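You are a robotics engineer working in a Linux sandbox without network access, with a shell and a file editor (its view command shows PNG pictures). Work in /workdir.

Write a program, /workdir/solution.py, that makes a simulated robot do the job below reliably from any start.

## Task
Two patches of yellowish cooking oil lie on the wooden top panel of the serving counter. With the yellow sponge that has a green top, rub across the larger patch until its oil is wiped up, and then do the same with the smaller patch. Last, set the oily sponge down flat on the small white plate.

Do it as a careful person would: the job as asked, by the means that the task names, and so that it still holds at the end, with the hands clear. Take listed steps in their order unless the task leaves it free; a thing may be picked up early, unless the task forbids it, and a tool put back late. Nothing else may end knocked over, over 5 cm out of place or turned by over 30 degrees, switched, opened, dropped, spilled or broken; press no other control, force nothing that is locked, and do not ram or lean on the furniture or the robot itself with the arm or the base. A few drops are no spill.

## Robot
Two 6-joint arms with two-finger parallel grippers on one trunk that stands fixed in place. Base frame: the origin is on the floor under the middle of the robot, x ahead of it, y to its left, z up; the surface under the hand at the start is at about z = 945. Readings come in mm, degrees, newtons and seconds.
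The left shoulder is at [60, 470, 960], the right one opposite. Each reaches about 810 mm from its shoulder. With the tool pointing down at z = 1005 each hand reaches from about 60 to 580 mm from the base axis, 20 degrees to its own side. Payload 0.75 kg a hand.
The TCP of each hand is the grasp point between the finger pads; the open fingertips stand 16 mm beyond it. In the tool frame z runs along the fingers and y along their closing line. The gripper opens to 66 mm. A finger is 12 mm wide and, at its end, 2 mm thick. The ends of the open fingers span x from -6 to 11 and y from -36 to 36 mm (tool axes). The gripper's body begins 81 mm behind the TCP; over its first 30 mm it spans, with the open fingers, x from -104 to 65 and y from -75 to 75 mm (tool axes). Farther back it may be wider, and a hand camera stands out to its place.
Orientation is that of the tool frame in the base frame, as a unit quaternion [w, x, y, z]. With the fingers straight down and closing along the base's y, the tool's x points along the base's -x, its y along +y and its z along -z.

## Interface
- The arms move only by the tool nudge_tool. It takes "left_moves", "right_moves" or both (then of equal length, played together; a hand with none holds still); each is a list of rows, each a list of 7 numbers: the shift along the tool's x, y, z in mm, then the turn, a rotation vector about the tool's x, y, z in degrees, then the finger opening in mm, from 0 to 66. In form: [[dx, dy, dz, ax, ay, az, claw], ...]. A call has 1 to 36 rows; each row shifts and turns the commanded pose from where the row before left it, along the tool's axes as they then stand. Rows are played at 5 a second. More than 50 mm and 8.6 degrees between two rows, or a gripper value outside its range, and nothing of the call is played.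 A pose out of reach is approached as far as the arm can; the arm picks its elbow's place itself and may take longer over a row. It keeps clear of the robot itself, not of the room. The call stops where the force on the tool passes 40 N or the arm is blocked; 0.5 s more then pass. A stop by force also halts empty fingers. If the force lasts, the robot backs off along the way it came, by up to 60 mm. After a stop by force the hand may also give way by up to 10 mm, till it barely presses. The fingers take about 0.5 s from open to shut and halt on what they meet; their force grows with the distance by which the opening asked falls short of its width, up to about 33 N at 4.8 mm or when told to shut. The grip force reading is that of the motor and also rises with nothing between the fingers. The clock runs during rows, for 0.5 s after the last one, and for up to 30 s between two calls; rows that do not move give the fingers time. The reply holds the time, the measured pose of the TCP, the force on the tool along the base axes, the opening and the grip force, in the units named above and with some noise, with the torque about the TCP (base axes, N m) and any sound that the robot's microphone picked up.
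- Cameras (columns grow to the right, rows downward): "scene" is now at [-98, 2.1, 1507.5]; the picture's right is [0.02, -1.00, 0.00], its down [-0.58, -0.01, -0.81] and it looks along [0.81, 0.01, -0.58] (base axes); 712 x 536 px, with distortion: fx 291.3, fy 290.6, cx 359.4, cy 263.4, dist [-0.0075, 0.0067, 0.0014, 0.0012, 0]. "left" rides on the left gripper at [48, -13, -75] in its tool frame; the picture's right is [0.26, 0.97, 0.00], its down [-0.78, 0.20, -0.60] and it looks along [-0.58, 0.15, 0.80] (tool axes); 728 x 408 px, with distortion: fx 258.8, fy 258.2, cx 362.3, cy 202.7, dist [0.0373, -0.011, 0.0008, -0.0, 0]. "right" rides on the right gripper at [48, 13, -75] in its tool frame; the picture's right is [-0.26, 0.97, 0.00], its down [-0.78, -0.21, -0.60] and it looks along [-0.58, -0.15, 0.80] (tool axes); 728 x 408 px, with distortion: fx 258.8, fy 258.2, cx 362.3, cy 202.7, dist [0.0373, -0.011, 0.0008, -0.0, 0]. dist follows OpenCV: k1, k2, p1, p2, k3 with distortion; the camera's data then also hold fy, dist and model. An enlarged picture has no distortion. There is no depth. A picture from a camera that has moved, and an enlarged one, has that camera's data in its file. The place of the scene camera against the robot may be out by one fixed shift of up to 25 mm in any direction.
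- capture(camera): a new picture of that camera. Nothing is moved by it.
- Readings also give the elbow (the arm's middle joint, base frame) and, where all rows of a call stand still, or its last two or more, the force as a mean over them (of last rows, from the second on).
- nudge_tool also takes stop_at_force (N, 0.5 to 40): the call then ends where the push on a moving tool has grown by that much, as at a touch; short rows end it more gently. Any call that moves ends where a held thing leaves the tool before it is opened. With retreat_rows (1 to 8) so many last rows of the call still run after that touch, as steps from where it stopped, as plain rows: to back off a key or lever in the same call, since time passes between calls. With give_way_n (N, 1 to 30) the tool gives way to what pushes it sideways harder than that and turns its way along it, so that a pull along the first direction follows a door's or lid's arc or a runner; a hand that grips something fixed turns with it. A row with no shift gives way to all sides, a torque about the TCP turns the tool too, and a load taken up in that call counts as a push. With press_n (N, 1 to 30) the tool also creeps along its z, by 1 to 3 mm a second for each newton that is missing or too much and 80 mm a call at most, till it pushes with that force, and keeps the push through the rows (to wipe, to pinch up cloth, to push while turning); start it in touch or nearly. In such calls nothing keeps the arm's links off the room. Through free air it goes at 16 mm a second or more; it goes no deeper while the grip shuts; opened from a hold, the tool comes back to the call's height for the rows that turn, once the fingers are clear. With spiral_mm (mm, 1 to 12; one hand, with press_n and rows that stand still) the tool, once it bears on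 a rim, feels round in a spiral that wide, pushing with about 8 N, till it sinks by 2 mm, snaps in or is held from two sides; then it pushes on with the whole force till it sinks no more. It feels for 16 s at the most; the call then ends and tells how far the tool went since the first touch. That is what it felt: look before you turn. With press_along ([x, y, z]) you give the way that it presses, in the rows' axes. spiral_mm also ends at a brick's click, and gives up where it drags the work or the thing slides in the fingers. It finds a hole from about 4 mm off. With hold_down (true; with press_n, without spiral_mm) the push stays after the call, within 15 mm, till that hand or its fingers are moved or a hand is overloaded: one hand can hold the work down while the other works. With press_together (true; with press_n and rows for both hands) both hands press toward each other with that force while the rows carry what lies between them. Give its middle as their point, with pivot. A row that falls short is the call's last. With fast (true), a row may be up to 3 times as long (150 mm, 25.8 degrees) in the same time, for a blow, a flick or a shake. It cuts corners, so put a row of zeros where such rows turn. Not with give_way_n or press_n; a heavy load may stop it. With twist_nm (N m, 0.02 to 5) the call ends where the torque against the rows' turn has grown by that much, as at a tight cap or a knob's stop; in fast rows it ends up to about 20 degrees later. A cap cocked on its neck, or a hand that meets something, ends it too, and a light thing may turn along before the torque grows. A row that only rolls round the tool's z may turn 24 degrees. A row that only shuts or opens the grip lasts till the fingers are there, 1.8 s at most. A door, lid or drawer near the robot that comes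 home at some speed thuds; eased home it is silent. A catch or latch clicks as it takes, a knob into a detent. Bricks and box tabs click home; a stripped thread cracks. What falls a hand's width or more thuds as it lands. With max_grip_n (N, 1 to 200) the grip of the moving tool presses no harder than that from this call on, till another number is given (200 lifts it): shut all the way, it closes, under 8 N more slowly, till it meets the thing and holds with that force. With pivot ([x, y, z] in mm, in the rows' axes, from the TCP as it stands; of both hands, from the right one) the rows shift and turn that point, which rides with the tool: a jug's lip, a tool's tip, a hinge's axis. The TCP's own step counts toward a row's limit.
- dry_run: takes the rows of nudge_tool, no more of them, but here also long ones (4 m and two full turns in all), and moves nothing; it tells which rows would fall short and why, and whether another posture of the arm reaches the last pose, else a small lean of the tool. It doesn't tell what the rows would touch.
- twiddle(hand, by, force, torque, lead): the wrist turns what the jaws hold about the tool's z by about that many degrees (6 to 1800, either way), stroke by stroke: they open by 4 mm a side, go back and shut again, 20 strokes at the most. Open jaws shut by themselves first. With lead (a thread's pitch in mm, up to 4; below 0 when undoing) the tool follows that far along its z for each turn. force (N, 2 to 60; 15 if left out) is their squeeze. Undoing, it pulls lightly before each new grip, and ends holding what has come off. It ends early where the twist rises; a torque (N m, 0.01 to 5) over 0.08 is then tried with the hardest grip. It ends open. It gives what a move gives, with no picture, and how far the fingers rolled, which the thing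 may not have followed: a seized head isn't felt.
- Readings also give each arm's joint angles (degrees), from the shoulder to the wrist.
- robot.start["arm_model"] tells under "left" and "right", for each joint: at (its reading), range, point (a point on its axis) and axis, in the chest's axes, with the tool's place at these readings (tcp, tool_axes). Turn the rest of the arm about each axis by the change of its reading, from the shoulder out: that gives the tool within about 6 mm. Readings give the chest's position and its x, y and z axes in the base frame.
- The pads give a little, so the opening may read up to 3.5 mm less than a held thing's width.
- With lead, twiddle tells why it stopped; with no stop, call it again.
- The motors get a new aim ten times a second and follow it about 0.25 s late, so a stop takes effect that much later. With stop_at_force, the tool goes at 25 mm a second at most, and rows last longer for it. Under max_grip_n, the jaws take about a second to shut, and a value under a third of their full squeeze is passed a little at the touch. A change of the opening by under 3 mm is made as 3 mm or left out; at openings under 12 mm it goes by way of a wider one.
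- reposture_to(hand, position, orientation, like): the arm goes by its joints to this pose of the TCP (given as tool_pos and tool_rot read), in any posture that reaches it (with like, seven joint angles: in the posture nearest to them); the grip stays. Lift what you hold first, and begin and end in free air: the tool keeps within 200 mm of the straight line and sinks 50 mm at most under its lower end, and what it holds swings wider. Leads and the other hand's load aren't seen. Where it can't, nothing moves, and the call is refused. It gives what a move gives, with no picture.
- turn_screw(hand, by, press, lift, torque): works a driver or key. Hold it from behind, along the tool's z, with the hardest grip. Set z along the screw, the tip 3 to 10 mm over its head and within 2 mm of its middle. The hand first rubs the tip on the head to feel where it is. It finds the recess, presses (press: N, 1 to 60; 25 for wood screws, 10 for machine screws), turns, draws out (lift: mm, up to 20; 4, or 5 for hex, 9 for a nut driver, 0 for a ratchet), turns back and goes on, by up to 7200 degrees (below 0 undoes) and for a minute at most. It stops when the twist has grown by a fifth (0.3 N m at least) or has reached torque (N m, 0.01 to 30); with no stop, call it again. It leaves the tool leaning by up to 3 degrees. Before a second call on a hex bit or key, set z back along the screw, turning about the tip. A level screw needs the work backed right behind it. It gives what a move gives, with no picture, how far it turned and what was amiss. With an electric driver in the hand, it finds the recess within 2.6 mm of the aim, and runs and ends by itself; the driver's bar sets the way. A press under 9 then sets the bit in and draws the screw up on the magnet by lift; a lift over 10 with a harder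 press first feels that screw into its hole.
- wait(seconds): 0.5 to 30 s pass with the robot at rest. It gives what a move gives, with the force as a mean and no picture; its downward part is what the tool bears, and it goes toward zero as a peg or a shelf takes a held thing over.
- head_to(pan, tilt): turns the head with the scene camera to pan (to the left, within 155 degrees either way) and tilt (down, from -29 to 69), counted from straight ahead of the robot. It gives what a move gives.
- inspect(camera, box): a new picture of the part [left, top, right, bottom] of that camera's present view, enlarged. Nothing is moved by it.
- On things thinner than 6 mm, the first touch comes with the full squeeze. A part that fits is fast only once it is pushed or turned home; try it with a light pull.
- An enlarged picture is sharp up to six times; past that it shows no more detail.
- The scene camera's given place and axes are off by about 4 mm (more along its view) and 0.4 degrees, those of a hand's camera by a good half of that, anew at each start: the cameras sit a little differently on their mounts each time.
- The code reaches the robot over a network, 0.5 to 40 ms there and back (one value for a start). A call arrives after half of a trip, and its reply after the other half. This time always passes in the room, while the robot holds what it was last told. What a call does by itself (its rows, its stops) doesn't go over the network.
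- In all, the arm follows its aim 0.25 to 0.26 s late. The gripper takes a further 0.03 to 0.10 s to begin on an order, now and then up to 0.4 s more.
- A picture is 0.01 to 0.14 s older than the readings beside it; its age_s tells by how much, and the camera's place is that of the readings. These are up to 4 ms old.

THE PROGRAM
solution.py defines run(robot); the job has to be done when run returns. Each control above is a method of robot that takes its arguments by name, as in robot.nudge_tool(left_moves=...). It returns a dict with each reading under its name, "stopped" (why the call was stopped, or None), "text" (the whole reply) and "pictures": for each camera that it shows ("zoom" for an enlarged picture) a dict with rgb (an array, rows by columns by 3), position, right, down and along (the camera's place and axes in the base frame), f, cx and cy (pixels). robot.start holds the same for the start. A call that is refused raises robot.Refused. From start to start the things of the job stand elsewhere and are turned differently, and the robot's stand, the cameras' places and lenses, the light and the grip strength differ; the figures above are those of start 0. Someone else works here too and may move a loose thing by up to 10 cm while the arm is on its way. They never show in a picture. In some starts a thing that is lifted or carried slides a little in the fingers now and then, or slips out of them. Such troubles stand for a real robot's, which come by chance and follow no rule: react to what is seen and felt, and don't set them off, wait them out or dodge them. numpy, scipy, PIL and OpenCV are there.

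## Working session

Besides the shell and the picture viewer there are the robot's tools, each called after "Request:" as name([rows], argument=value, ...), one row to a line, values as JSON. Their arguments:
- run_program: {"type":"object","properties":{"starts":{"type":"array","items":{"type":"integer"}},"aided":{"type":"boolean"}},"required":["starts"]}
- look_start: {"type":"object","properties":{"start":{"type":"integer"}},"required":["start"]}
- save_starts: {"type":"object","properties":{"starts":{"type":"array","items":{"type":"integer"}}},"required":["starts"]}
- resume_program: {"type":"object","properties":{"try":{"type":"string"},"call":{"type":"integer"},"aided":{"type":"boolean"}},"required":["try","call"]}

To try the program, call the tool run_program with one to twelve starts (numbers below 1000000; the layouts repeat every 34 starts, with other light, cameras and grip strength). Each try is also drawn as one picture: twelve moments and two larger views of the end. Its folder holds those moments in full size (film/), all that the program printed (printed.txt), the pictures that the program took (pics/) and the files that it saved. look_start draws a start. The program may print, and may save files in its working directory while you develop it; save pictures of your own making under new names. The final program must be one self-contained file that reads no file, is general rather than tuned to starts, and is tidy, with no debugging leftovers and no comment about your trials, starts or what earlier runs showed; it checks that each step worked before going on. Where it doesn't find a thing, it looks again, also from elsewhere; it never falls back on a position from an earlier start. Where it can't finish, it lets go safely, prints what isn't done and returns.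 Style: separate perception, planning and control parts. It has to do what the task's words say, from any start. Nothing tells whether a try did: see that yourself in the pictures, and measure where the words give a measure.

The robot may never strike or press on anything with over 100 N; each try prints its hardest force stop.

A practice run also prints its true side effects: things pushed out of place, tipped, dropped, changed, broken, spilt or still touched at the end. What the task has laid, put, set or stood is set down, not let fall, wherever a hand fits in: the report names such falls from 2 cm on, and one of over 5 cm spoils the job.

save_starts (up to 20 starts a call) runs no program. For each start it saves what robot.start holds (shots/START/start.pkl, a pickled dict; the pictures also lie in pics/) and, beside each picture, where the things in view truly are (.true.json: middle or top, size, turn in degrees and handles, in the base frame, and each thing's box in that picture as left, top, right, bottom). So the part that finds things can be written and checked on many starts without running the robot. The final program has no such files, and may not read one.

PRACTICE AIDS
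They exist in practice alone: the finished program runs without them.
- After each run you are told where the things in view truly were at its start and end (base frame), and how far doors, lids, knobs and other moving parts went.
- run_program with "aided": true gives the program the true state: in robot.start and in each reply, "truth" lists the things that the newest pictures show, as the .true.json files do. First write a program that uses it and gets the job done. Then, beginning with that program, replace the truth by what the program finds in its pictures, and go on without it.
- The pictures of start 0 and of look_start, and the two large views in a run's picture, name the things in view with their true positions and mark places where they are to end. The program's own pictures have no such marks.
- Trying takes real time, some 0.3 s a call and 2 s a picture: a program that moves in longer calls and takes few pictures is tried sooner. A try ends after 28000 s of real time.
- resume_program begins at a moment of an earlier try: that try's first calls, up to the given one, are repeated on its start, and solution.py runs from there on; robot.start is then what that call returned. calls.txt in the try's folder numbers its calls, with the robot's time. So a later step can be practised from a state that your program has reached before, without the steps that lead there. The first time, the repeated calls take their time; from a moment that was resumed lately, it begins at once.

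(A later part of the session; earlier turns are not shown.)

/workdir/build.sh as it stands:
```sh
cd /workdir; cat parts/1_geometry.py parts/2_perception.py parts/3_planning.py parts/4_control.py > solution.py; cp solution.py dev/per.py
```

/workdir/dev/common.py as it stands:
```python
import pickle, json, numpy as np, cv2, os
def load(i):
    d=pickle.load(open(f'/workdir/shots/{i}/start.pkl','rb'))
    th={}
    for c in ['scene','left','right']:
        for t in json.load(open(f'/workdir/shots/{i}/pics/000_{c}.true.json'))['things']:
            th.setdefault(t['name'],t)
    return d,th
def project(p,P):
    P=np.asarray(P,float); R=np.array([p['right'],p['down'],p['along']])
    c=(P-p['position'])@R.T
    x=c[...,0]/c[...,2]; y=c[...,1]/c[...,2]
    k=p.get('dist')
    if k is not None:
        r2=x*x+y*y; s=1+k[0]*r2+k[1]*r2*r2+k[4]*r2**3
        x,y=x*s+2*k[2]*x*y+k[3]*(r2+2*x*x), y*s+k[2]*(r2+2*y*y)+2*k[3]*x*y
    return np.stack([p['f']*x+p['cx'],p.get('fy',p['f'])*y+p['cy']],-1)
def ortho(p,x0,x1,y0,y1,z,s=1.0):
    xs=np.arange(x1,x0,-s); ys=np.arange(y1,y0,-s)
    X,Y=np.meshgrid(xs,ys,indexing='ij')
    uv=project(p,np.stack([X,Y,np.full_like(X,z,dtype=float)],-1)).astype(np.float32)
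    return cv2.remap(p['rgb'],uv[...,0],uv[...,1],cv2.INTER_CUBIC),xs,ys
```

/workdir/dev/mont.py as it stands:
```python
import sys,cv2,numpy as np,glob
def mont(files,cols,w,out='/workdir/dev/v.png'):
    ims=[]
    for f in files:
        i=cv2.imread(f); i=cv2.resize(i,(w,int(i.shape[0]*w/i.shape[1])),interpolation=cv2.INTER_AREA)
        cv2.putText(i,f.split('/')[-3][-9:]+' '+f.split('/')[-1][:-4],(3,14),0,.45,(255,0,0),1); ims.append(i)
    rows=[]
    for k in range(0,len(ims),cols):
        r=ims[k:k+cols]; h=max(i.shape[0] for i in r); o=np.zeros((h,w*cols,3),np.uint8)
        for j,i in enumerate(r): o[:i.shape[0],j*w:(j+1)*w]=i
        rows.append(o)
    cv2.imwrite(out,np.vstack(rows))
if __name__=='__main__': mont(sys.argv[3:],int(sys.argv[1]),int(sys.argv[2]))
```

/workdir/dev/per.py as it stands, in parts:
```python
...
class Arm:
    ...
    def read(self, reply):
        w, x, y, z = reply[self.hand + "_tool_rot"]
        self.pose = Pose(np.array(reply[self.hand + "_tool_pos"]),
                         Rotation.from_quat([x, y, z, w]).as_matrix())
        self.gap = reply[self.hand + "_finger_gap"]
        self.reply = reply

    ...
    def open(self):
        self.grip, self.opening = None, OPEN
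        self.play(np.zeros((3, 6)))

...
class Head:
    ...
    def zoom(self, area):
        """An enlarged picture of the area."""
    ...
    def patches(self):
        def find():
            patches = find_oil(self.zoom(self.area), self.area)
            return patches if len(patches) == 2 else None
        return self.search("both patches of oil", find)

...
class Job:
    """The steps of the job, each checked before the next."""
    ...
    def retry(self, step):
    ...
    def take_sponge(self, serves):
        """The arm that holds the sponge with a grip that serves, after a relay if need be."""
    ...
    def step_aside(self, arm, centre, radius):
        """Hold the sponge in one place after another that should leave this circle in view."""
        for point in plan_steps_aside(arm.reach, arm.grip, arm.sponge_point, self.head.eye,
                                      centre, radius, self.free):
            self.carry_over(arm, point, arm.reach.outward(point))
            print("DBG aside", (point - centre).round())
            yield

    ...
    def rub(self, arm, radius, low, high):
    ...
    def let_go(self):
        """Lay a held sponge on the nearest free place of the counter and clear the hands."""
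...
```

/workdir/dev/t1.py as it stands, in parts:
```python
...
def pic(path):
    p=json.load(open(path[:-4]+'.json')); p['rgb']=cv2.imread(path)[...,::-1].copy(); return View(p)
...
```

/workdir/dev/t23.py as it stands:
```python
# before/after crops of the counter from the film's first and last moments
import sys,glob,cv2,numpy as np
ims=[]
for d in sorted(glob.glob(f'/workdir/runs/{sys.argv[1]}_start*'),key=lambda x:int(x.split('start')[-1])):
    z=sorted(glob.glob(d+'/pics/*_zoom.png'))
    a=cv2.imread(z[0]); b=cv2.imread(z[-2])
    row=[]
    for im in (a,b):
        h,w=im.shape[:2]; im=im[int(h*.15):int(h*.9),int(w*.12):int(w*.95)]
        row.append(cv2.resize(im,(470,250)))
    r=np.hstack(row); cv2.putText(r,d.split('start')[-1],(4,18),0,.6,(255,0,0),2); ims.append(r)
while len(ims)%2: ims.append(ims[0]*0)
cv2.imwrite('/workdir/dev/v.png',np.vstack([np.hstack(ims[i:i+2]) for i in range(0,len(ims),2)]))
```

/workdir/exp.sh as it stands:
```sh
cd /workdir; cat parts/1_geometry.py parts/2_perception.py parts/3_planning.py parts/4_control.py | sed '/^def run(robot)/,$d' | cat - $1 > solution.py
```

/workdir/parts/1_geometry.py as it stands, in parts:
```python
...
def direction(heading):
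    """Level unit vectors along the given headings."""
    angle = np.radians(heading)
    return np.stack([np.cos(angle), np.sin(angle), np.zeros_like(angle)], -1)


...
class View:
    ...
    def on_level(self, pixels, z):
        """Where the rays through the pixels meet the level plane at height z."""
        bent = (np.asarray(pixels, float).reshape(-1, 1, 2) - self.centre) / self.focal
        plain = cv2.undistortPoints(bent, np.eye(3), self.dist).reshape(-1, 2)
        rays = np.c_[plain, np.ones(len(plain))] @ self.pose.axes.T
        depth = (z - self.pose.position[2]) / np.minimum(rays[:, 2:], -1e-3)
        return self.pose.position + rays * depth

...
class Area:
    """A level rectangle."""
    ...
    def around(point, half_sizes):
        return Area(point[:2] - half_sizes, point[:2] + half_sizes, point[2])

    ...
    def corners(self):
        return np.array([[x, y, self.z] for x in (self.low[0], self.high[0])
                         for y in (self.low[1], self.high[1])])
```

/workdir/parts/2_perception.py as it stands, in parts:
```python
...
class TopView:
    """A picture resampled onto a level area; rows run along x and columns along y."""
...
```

```bash
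cd /workdir/dev; python3 s2.py 020; python3 t23.py 020; grep -B6 -A12 "has been moved" ../runs/019_start107/printed.txt | cut -c1-200
```

```text
start114 l30 e4 high carry ~ high carry ~ high carry ~ high carry left [0, 0] OK high carry ~ high carry ~ high carry ~ high carry left [0, 0] OK high carry held [-2.7 -6.8 0. ] [0. 0. 6.] r3 final 3 0.9 OK | h (-1, 2) gap (32.5, 32.8)
start115 l38R e8 r5 r30 e5 ~ ~ high carry ~ high carry left [0, 0] OK ~ ~ ~ left [0, 0] OK high carry held [-2.6 5.3 0. ] [0. 0. 6.] r6 final 2 0.8 OK | h (-2, 1) gap (31.7, 31.7)
start116 l10R l20R e6 r10 r38 e3 high carry ~ ~ high carry ~ high carry left [0, 0] OK high carry ~ ~ ~ left [0, 0] OK high carry held [4. 3.4 0. ] [-0.7 -0.7 6. ] r6 final 3 0.4 OK | h (-3, 0) gap (33.2, 33.6)
start117 l20R l45 l50 e9 ~ ~ ~ high carry left [0, 0] OK high carry ~ high carry ~ ~ high carry left [0, 0] OK high carry held [10.4 -6.1 0. ] [-12.9 11.1 6. ] r6 final 7 0.4 OK | h (-6, -2) gap (35.3, 35.5)
start118 r45 e6 high carry ~ ~ high carry ~ high carry left [0, 0] OK high carry ~ ~ ~ left [5, 29] high carry left [0, 0] OK high carry held [-4.5 11.1 0. ] [-2.2 -2. 6. ] high carry held [ 0.3 -0.6 0. ] [-2.2 -2. 6. ] r6 final 4 0.5 OK | h (4, 8) gap (30.8, 31.1)
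start119 l38 e4 ~ high carry ~ ~ high carry left [0, 0] OK high carry ~ ~ ~ high carry left [0, 0] OK high carry held [-1. -2.3 0. ] [0. 0. 6.] r4 final 5 0.9 OK | h (1, 4) gap (32.8, 32.8)
start120 r30 e4 ~ ~ high carry ~ high carry left [43, 173] high carry left [30, 172] high carry ~ high carry left [0, 0] OK high carry ~ ~ ~ high carry left [0, 0] OK high carry held [-0.5 10.2 0. ] [0. 0. 6.] high carry held [0.6 0.4 0. ] [0. 0. 6.] r5 final 6 0.5 OK | h (-2, 0) gap (32.3, 32.5)
start121 r38 e6 high carry ~ ~ high carry ~ high carry left [0, 0] OK ~ ~ ~ high carry left [0, 0] OK high carry held [9.8 2.3 0. ] [0. 0. 6.] high carry held [1.3 1.2 0. ] [0. 0. 6.] r5 final 4 0.5 OK | h (-3, -1) gap (33.8, 34.2)
start122 r30 e8 ~ ~ ~ high carry left [0, 0] OK high carry ~ ~ ~ high carry left [0, 0] OK high carry held [7.5 6.1 0. ] [0. 0. 6.] high carry held [-1.7 -0.5 0. ] [0. 0. 6.] r6 final 5 1.2 OK | h (-5, -2) gap (33.8, 33.8)
start123 l38 e6 ~ ~ ~ high carry left [0, 0] OK high carry ~ ~ ~ high carry left [0, 0] OK high carry held [3.7 1.1 0. ] [0. 0. 6.] r5 final 1 0.6 OK | h (2, 4) gap (33.2, 33.6)
start124 l45 l38 l45 e5 ~ ~ ~ left [0, 0] OK ~ ~ ~ left [0, 0] OK high carry held [11.9 -1.9 0. ] [0. 0. 6.] high carry held [-2.6 1.7 0. ] [0. 0. 6.] r5 final 7 0.8 OK | h (-5, -3) gap (35.1, 35.4)
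start125 l50R e9 r6 r30 r45 e4 ~ ~ high carry ~ left [0, 0] OK ~ ~ ~ left [8, 52] left [0, 0] OK high carry held [ 4.1 -1. 0. ] [-2.6 -1.5 6. ] r4 <<Stopped: could not find the sponge. Not done: set the sponge down on the plate.>> | h (-1, 13) gap (30.4, 33.8)
DBG left [0, 0]
done: wipe up the smaller patch
DBG lean 38.0 38.0
DBG high carry
DBG 173.4 carried [ 458.1  -47.  1052.8] F [-15.6, 21.8, -8.5] gap 32.4 el 55.9 []
DBG check [120.6  86.3   0. ]
trying again: the plate has been moved
DBG lean 38.0 39.5
DBG high carry
DBG 177.4 carried [ 575.6   33.7 1033.4] F [-24.7, 19.7, -8.5] gap 32.4 el 47.8 []
DBG check [-0.9  1.7  0. ]
DBG 185.1 touch 2.5 off [ 2.8 -1.4  2.5] [582.4  31.6 979.3] F [9.0, -7.7, 10.0] gap 32.9 el 48.7 []
DBG check [-0.4  2.   0. ]
DBG held [7.7 2.5 0. ] [-0.8  0.6  6. ]
DBG  r [-0.9  7.1  0.5] [579.7  33.1 987. ] []
DBG  r [-1.   9.5  0.5] [579.6  33.  989.4] []
DBG  r [-0.5 13.4  0.8] [579.   34.  993.2] []
DBG  r [-0.5 23.   1.5] [ 579.4   33.4 1002.9] []
DBG  r [-0.1 27.1  2.2] [ 578.8   34.3 1007. ] []
```

View /workdir/dev/v.png

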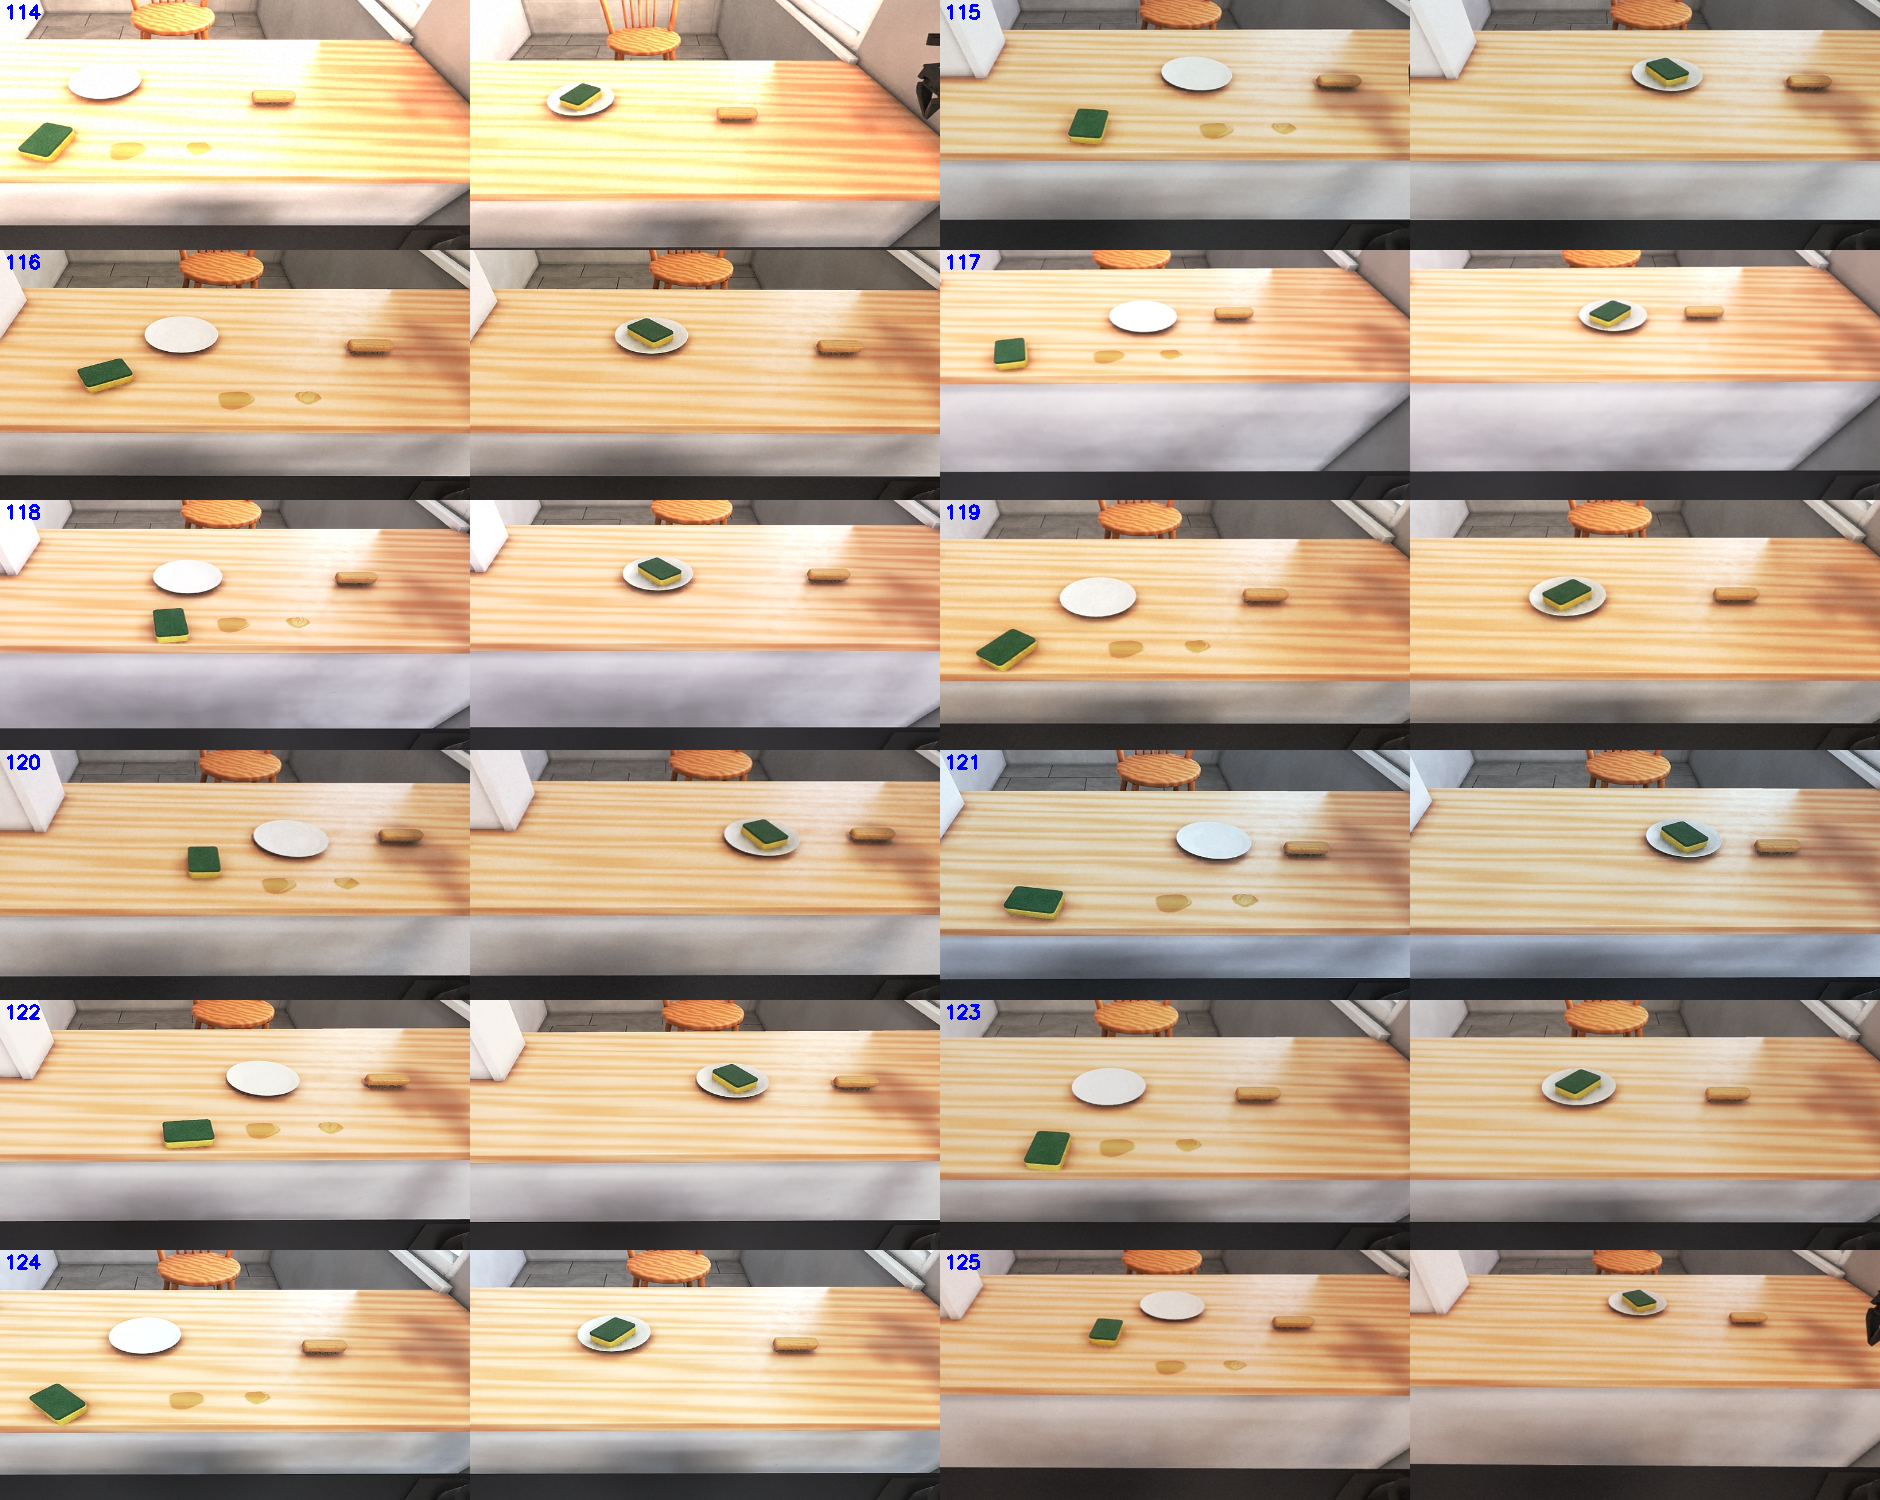

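```bash
cd /workdir; ls runs/019_start107/pics | grep png | tail -18 | tr '\n' ' '; echo; ls runs/020_start125/pics | grep png | tail -18 | tr '\n' ' '; echo; ls runs/020_start120/pics | grep zoom.png | tr '\n' ' '
```

```text
084_zoom.png 085_zoom.png 130_zoom.png 131_zoom.png 139_zoom.png 141_zoom.png 144_zoom.png 150_zoom.png 151_zoom.png 158_left.png 165_left.png 167_left.png 169_left.png 171_left.png 173_left.png 177_zoom.png 178_zoom.png 179_zoom.png 
215_zoom.png 222_zoom.png 223_zoom.png 228_right.png 236_right.png 239_right.png 241_right.png 243_right.png 247_zoom.png 248_zoom.png 251_scene.png 252_zoom.png 255_scene.png 256_zoom.png 259_scene.png 260_zoom.png 263_scene.png 264_zoom.png 
007_zoom.png 008_zoom.png 009_zoom.png 010_zoom.png 011_zoom.png 012_zoom.png 013_zoom.png 014_zoom.png 015_zoom.png 018_zoom.png 043_zoom.png 083_zoom.png 087_zoom.png 088_zoom.png 103_zoom.png 104_zoom.png 145_zoom.png 146_zoom.png 152_zoom.png 157_zoom.png 158_zoom.png 163_zoom.png 168_zoom.png 169_zoom.png 194_zoom.png 195_zoom.png 196_zoom.png 
```

```bash
cd /workdir; python3 dev/mont.py 3 600 runs/019_start107/pics/{131,139,141}_zoom.png runs/020_start125/pics/{247,248,252}_zoom.png runs/020_start120/pics/{083,087,103}_zoom.png
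```

```text
(no output)
```

View /workdir/dev/v.png

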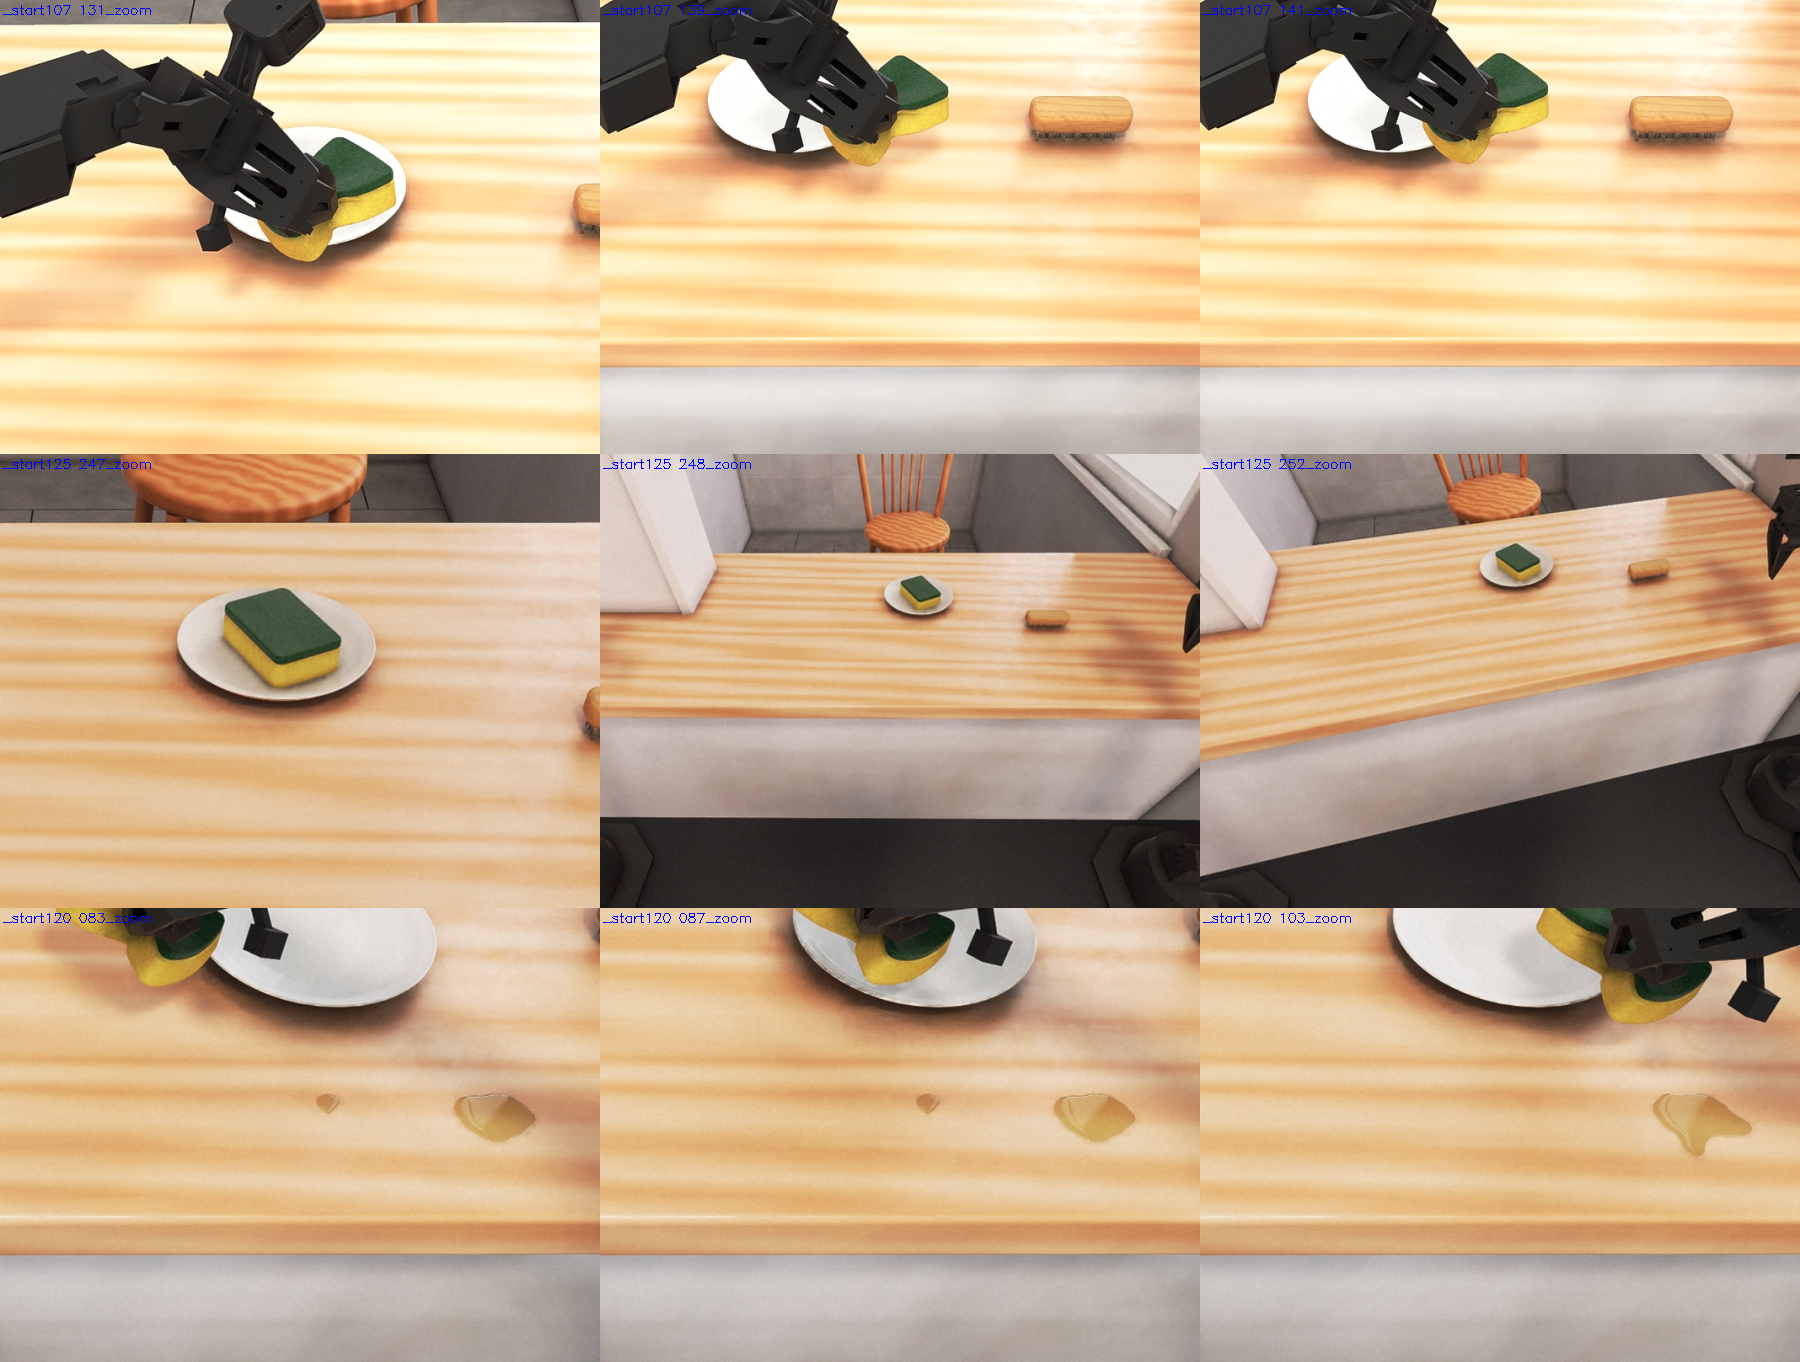

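```bash
cd /workdir; grep -v "DBG  [ehdr]" runs/020_start120/printed.txt | cut -c1-170 | head -48; cd dev; cat > t24.py <<'E'
import sys
from t1 import *
d=sys.argv[1]; cx,cy,z=map(float,sys.argv[2:5]); ims=[]
for k in sys.argv[5:]:
    v=pic(f'../runs/{d}/pics/{int(k):03d}_zoom.png'); t=TopView(v,Area.around(np.array([cx,cy,z]),np.array([130.,170.])),.6)
    im=np.clip(np.exp(t.log)-4,0,255).astype(np.uint8)[::-1,::-1,::-1].copy(); cv2.putText(im,k,(4,18),0,.6,(255,0,0),2); ims.append(im)
while len(ims)%3: ims.append(ims[0]*0)
cv2.imwrite('v.png',np.vstack([np.hstack(ims[i:i+3]) for i in range(0,len(ims),3)]))
E
python3 t24.py 020_start120 400 -250 945 10 83 87 103 145 195
```

```text
DBG level 939.7731687535188 [(array([ 364., -188.,  940.]), np.float64(3112.0)), (array([ 371., -328.,  940.]), np.float64(1464.0))]
DBG plan Pick(grip=Grip(hand='right', tilt=30.0), heading=np.float64(1.2334339399628789), for_relay=False) [435.4 -37.3 939.8] 1.2 [ 537.9 -240.7  939.8]
DBG gauge [9.4 1.8 9.2] [-1.1 -2.4  1. ] 2
DBG plan Pick(grip=Grip(hand='right', tilt=30.0), heading=np.float64(1.2334339399628789), for_relay=False) [435.4 -37.3 939.8] 1.2 [ 537.9 -240.7  939.8]
DBG 24.9 closed [432.5 -35.9 973.8] F [-3.0, -3.4, 5.1] gap 37.4 el 65.2 []
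DBG 28.1 lifted [ 431.   -38.3 1011. ] F [10.3, 19.9, 1.5] gap 31.9 el 65.3 []
DBG 32.2 carried [ 329.9 -152.2 1015.2] F [8.8, 12.8, 1.6] gap 34.4 el 116.2 []
DBG 39.7 touch -1.7 off [ 1.   1.5 -1.7] [ 331.1 -149.8  972. ] F [1.4, 0.9, 9.3] gap 32.5 el 118.2 []
DBG 48.1 swept 427 71 [ 5.9 -2.6 -4. ] [ 335.7 -153.6  969.7] F [1.4, -8.1, 5.6] gap 32.5 el 118.3 []
DBG 52.0 carried [ 337.2 -144.9 1018.2] F [-8.9, -11.7, -4.8] gap 32.1 el 114.0 []
DBG 59.5 touch -1.2 off [ 4.8  5.5 -1.2] [ 345.5 -134.4  972.4] F [1.2, 1.5, 10.9] gap 32.3 el 114.5 []
DBG 68.0 swept 443 67 [ 9.3  0.8 -3.7] [ 349.7 -138.8  969.9] F [5.8, -0.4, 9.9] gap 32.5 el 114.8 []
DBG high carry
DBG 72.2 carried [ 317.8 -166.3 1032.5] F [10.3, 11.4, 2.5] gap 32.1 el 119.6 []
DBG 80.1 touch -1.6 off [ 0.6  2.1 -1.6] [ 319.7 -160.9  972.1] F [1.2, 1.0, 11.1] gap 32.5 el 121.6 []
DBG 88.6 swept 411 75 [ 5.3 -2.  -3.6] [ 324.2 -164.8  970.1] F [1.5, -5.7, 4.7] gap 32.5 el 121.6 []
DBG high carry
DBG 94.0 carried [ 469.2 -111.5 1041.3] F [-14.0, -12.6, -6.2] gap 32.1 el 84.6 []
DBG aside [112.  84.   0.]
DBG left [43, 173]
DBG high carry
DBG 97.5 carried [ 489.  -201.1 1025.2] F [15.9, 11.6, 2.5] gap 32.1 el 95.8 []
DBG aside [128. -12.   0.]
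DBG left [30, 172]
DBG high carry
DBG 100.6 carried [ 363.9 -237.1 1033.4] F [9.9, 10.1, 4.6] gap 32.1 el 122.6 []
DBG 108.5 touch -2.3 off [ 2.8  1.8 -2.3] [ 370.9 -231.5  971.3] F [2.7, 2.6, 10.9] gap 32.5 el 124.0 []
DBG 117.0 swept 398 36 [-1.2  6.  -4.1] [ 367.1 -227.4  969.6] F [-1.4, 4.0, 6.4] gap 32.5 el 124.2 []
DBG high carry
DBG 121.6 carried [ 440.8 -283.7 1037. ] F [-11.8, -6.3, -6.0] gap 32.1 el 114.2 []
DBG aside [ 88. -92.   0.]
DBG left [0, 0]
done: wipe up the larger patch
DBG high carry
DBG 126.1 carried [ 350.6 -292.9 1035.8] F [10.8, 8.5, 4.0] gap 32.1 el 130.1 []
DBG 134.0 touch -1.0 off [ 2.6  0.  -1. ] [ 355.8 -291.2  972.6] F [0.4, 0.1, 10.4] gap 32.5 el 132.3 []
DBG 142.5 swept 353 84 [ 3.4 -2.1 -3.2] [ 356.8 -293.1  970.5] F [0.0, -5.5, 6.3] gap 32.5 el 132.3 []
DBG 146.1 carried [ 363.5 -287.7 1011.8] F [-9.3, -7.8, -6.3] gap 32.1 el 128.6 []
DBG 155.9 touch -1.8 off [ 5.3  4.  -1.8] [ 372.4 -279.9  971.7] F [0.8, -0.1, 9.9] gap 32.5 el 129.4 []
DBG 164.4 swept 369 86 [ 8.3 -0.8 -3.2] [ 375.3 -284.3  970.3] F [-0.9, -7.8, 5.8] gap 32.5 el 129.5 []
DBG 168.2 carried [ 339.5 -299.9 1010.8] F [11.8, 7.2, 1.9] gap 32.1 el 133.1 []
DBG 178.3 touch -2.2 off [ 0.6  1.3 -2.2] [ 339.8 -297.6  971.5] F [0.5, -1.0, 11.8] gap 32.5 el 135.3 []
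DBG 186.8 swept 337 81 [ 3.5 -3.6 -3.6] [ 342.5 -302.1  970.1] F [3.0, -3.8, 8.3] gap 32.5 el 135.4 []
DBG high carry
DBG 192.0 carried [ 474.5 -282.  1035.2] F [-13.4, -5.3, -5.5] gap 32.1 el 107.4 []
DBG aside [113.  48.   0.]
DBG left [0, 0]
done: wipe up the smaller patch
```

View /workdir/dev/v.png

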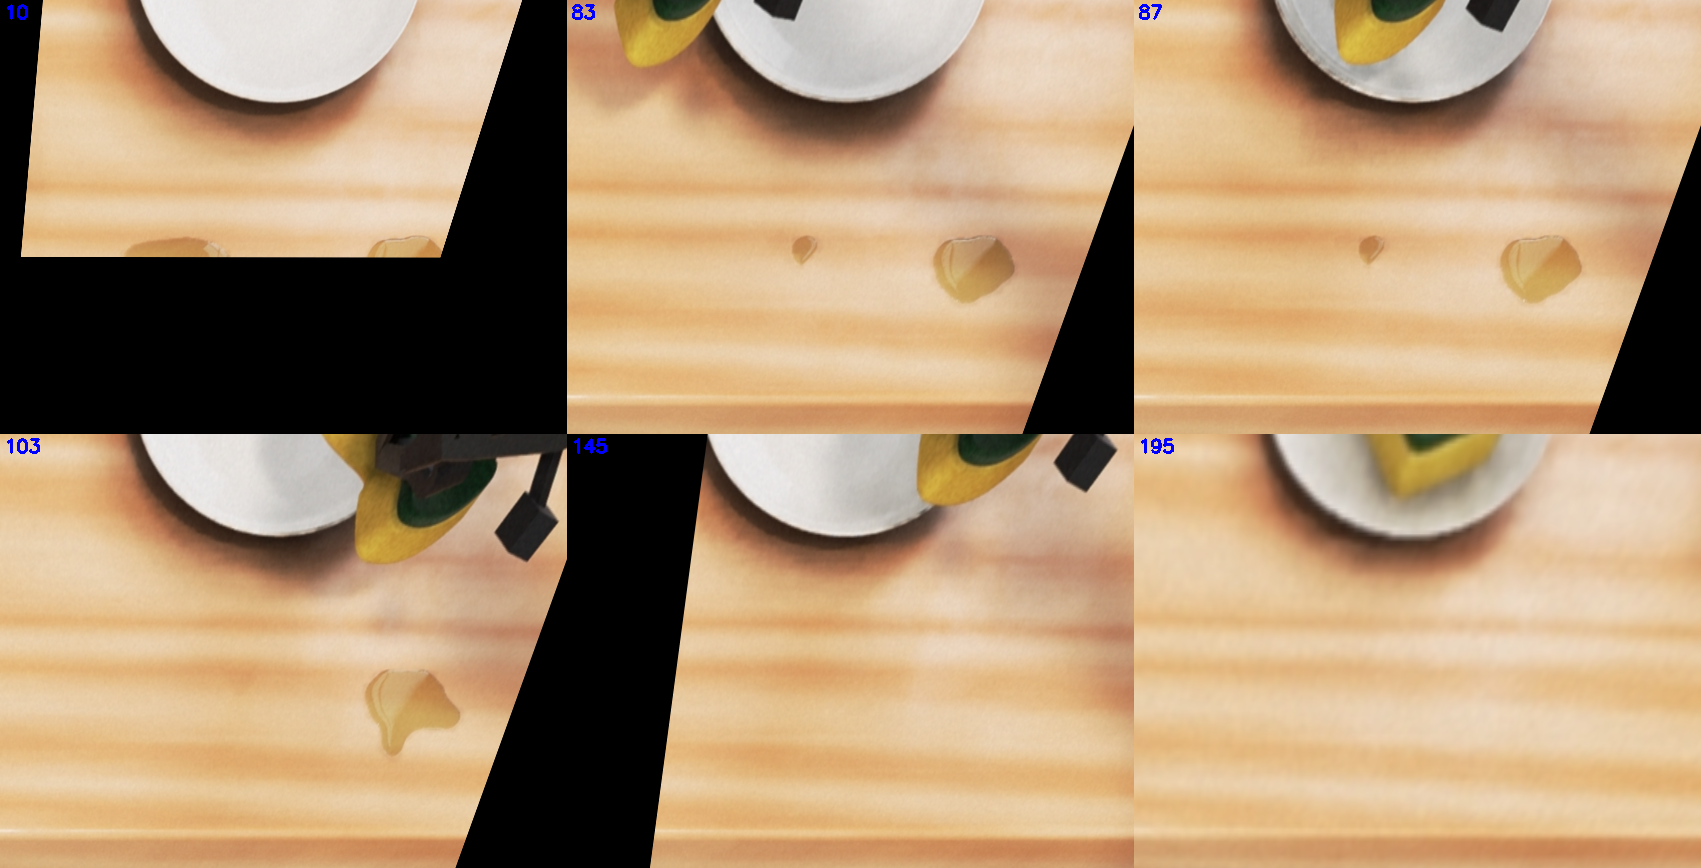

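```bash
cd /workdir/dev; cat > t25.py <<'E'
# small patch before, and when the large one has just been declared clean
import sys,re,glob
from t1 import *
ims=[]
for d in sorted(sum([glob.glob(f'../runs/{r}_start*') for r in sys.argv[1:]],[]),key=lambda x:int(x.split('start')[-1])):
    t=open(d+'/printed.txt').read(); m=re.findall(r'array\(\[([^\]]*)\]\)',t.split('\n')[0]); big,small=[np.array(eval('['+x+']')) for x in m]
    zs=sorted(glob.glob(d+'/pics/*_zoom.png')); A=Area.around((big+small)/2,np.array([50.,115.]))
    picks=[]
    for f in zs:
        v=pic(f); c=v.on_level(v.size/2,big[2])[0]
        if np.linalg.norm((c-big)[:2])<22 and 200<np.linalg.norm(v.on_level([0,v.size[1]/2],big[2])-v.on_level([v.size[0],v.size[1]/2],big[2]))<420: picks.append(v)
    row=[]
    for v in (pic(zs[0]),picks[-1] if picks else pic(zs[0])):
        tv=TopView(v,A,.75); row.append(np.clip(np.exp(tv.log)-4,0,255).astype(np.uint8)[::-1,::-1,::-1][:133,:306].copy())
    r=np.hstack(row); cv2.putText(r,d.split('start')[-1],(4,18),0,.6,(255,0,0),2); ims.append(r)
while len(ims)%3: ims.append(ims[0]*0)
cv2.imwrite('v.png',np.vstack([np.hstack(ims[i:i+3]) for i in range(0,len(ims),3)]))
E
python3 t25.py 019 020
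```

```text
(no output)
```

View /workdir/dev/v.png

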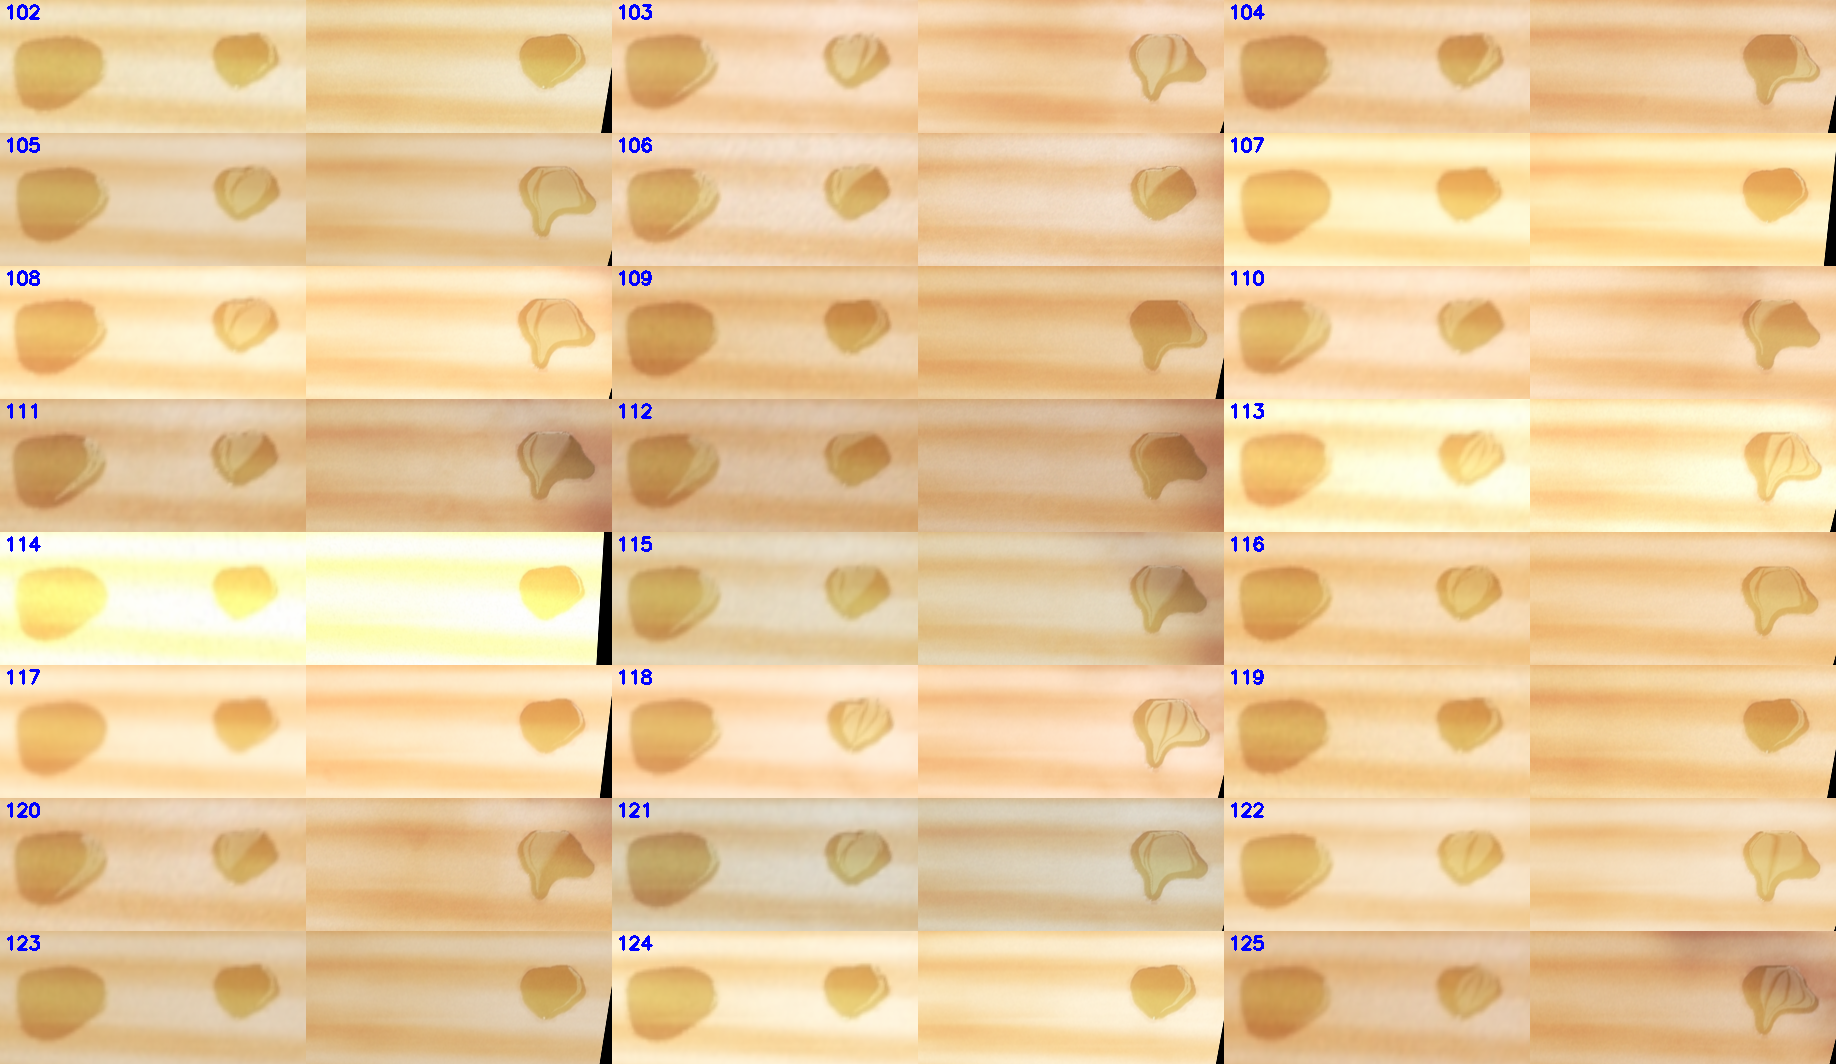

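```bash
cd /workdir; cat > dev/e7.py <<'E'
def run(robot):
    job = Job(robot)
    job.retry(job.survey)
    arm = job.retry(lambda: job.take_sponge(lambda arm: True))
    big, small = job.patches
    A = Area.around((big.centre + small.centre) / 2, np.array([70.0, 135.0]))
    shots = []
    def shoot(label):
        next(job.step_aside(arm, A.corners.mean(0), 150.0))
        t = TopView(job.head.zoom(A), A, 0.6)
        im = np.clip(np.exp(t.log) - 4, 0, 255).astype(np.uint8)[::-1, ::-1, ::-1][:233, :450].copy()
        cv2.putText(im, label, (4, 18), 0, .5, (255, 0, 0), 1)
        shots.append(im)
        ims = shots + [im * 0] * (-len(shots) % 4)
        cv2.imwrite("sheet.png", np.vstack([np.hstack(ims[i:i + 4]) for i in range(0, len(ims), 4)]))
    shoot("start")
    lanes = job.lanes(arm, big.points)
    for lane in lanes:
        job.rub(arm, *lane)
        shoot("%.0f %.1f %.1f" % lane)
    ring = big.centre + 50 * direction(np.arange(0.0, 360.0, 20.0))
    for lane in job.lanes(arm, ring) + lanes[:1]:
        job.rub(arm, *lane)
        shoot("wide %.0f %.1f %.1f" % lane)
    job.patches.pop(0)
    for lane in job.lanes(arm, small.points):
        job.rub(arm, *lane)
        shoot("small %.0f %.1f %.1f" % lane)
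    job.let_go()
    print("DBG" + " " * 3000)
E
sh exp.sh dev/e7.py
```

```text
(no output)
```

Request:
run_program(starts=[0,3,4,17], aided=true)

```text
start 0: the program ran to its end; ended at 348 s after 218 calls; force stops 0; side effects: none; picture: runs/021_start0/film.png
truly, at the start (base frame, mm): sponge middle [356.0, 199.0, 961.0]; small tea plate middle [543.0, -51.0, 955.0], turned -113.0 degrees; nail brush middle [500.0, -300.0, 962.0], turned -90.0 degrees
truly, at the end (base frame, mm): sponge middle [440.0, 55.0, 961.0]; small tea plate middle [543.0, -51.0, 955.0], turned -113.0 degrees; nail brush middle [500.0, -300.0, 962.0], turned -90.0 degrees

start 3: the program ran to its end; ended at 351 s after 248 calls; force stops 0; side effects: none; picture: runs/021_start3/film.png
truly, at the start (base frame, mm): sponge middle [303.0, 72.0, 961.0]; small tea plate middle [567.0, -206.0, 955.0], turned -88.0 degrees; nail brush middle [500.0, -400.0, 962.0], turned -90.0 degrees
truly, at the end (base frame, mm): sponge middle [383.0, -327.0, 961.0]; small tea plate middle [567.0, -206.0, 955.0], turned -88.0 degrees; nail brush middle [500.0, -400.0, 962.0], turned -90.0 degrees

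start 4: the program ran to its end; ended at 387 s after 280 calls; force stops 0; side effects: none; picture: runs/021_start4/film.png
truly, at the start (base frame, mm): sponge middle [460.0, -29.0, 961.0]; small tea plate middle [556.0, -229.0, 955.0], turned -112.0 degrees; nail brush middle [500.0, -500.0, 962.0], turned -90.0 degrees
truly, at the end (base frame, mm): sponge middle [380.0, -425.0, 961.0]; small tea plate middle [556.0, -229.0, 955.0], turned -112.0 degrees; nail brush middle [500.0, -500.0, 962.0], turned -90.0 degrees

start 17: the program ran to its end; ended at 339 s after 217 calls; force stops 0; side effects: none; picture: runs/021_start17/film.png
truly, at the start (base frame, mm): sponge middle [306.0, 229.0, 961.0]; small tea plate middle [500.0, 71.0, 955.0], turned -156.0 degrees; nail brush middle [500.0, -300.0, 962.0], turned -90.0 degrees
truly, at the end (base frame, mm): sponge middle [452.0, -74.0, 961.0]; small tea plate middle [500.0, 71.0, 955.0], turned -156.0 degrees; nail brush middle [500.0, -300.0, 962.0], turned -90.0 degrees
```

```bash
cd /workdir; sh build.sh; find runs/021_* -name "sheet.png"; python3 -c "
import cv2,glob,numpy as np
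fs=sorted(glob.glob('runs/021_*/**/sheet.png',recursive=True)); print(fs)
cv2.imwrite('dev/v.png',np.vstack([cv2.imread(f) for f in fs[:2]])); cv2.imwrite('dev/v2.png',np.vstack([cv2.imread(f) for f in fs[2:]]))"
```

```text
runs/021_start0/sheet.png
runs/021_start17/sheet.png
runs/021_start3/sheet.png
runs/021_start4/sheet.png
['runs/021_start0/sheet.png', 'runs/021_start17/sheet.png', 'runs/021_start3/sheet.png', 'runs/021_start4/sheet.png']
```

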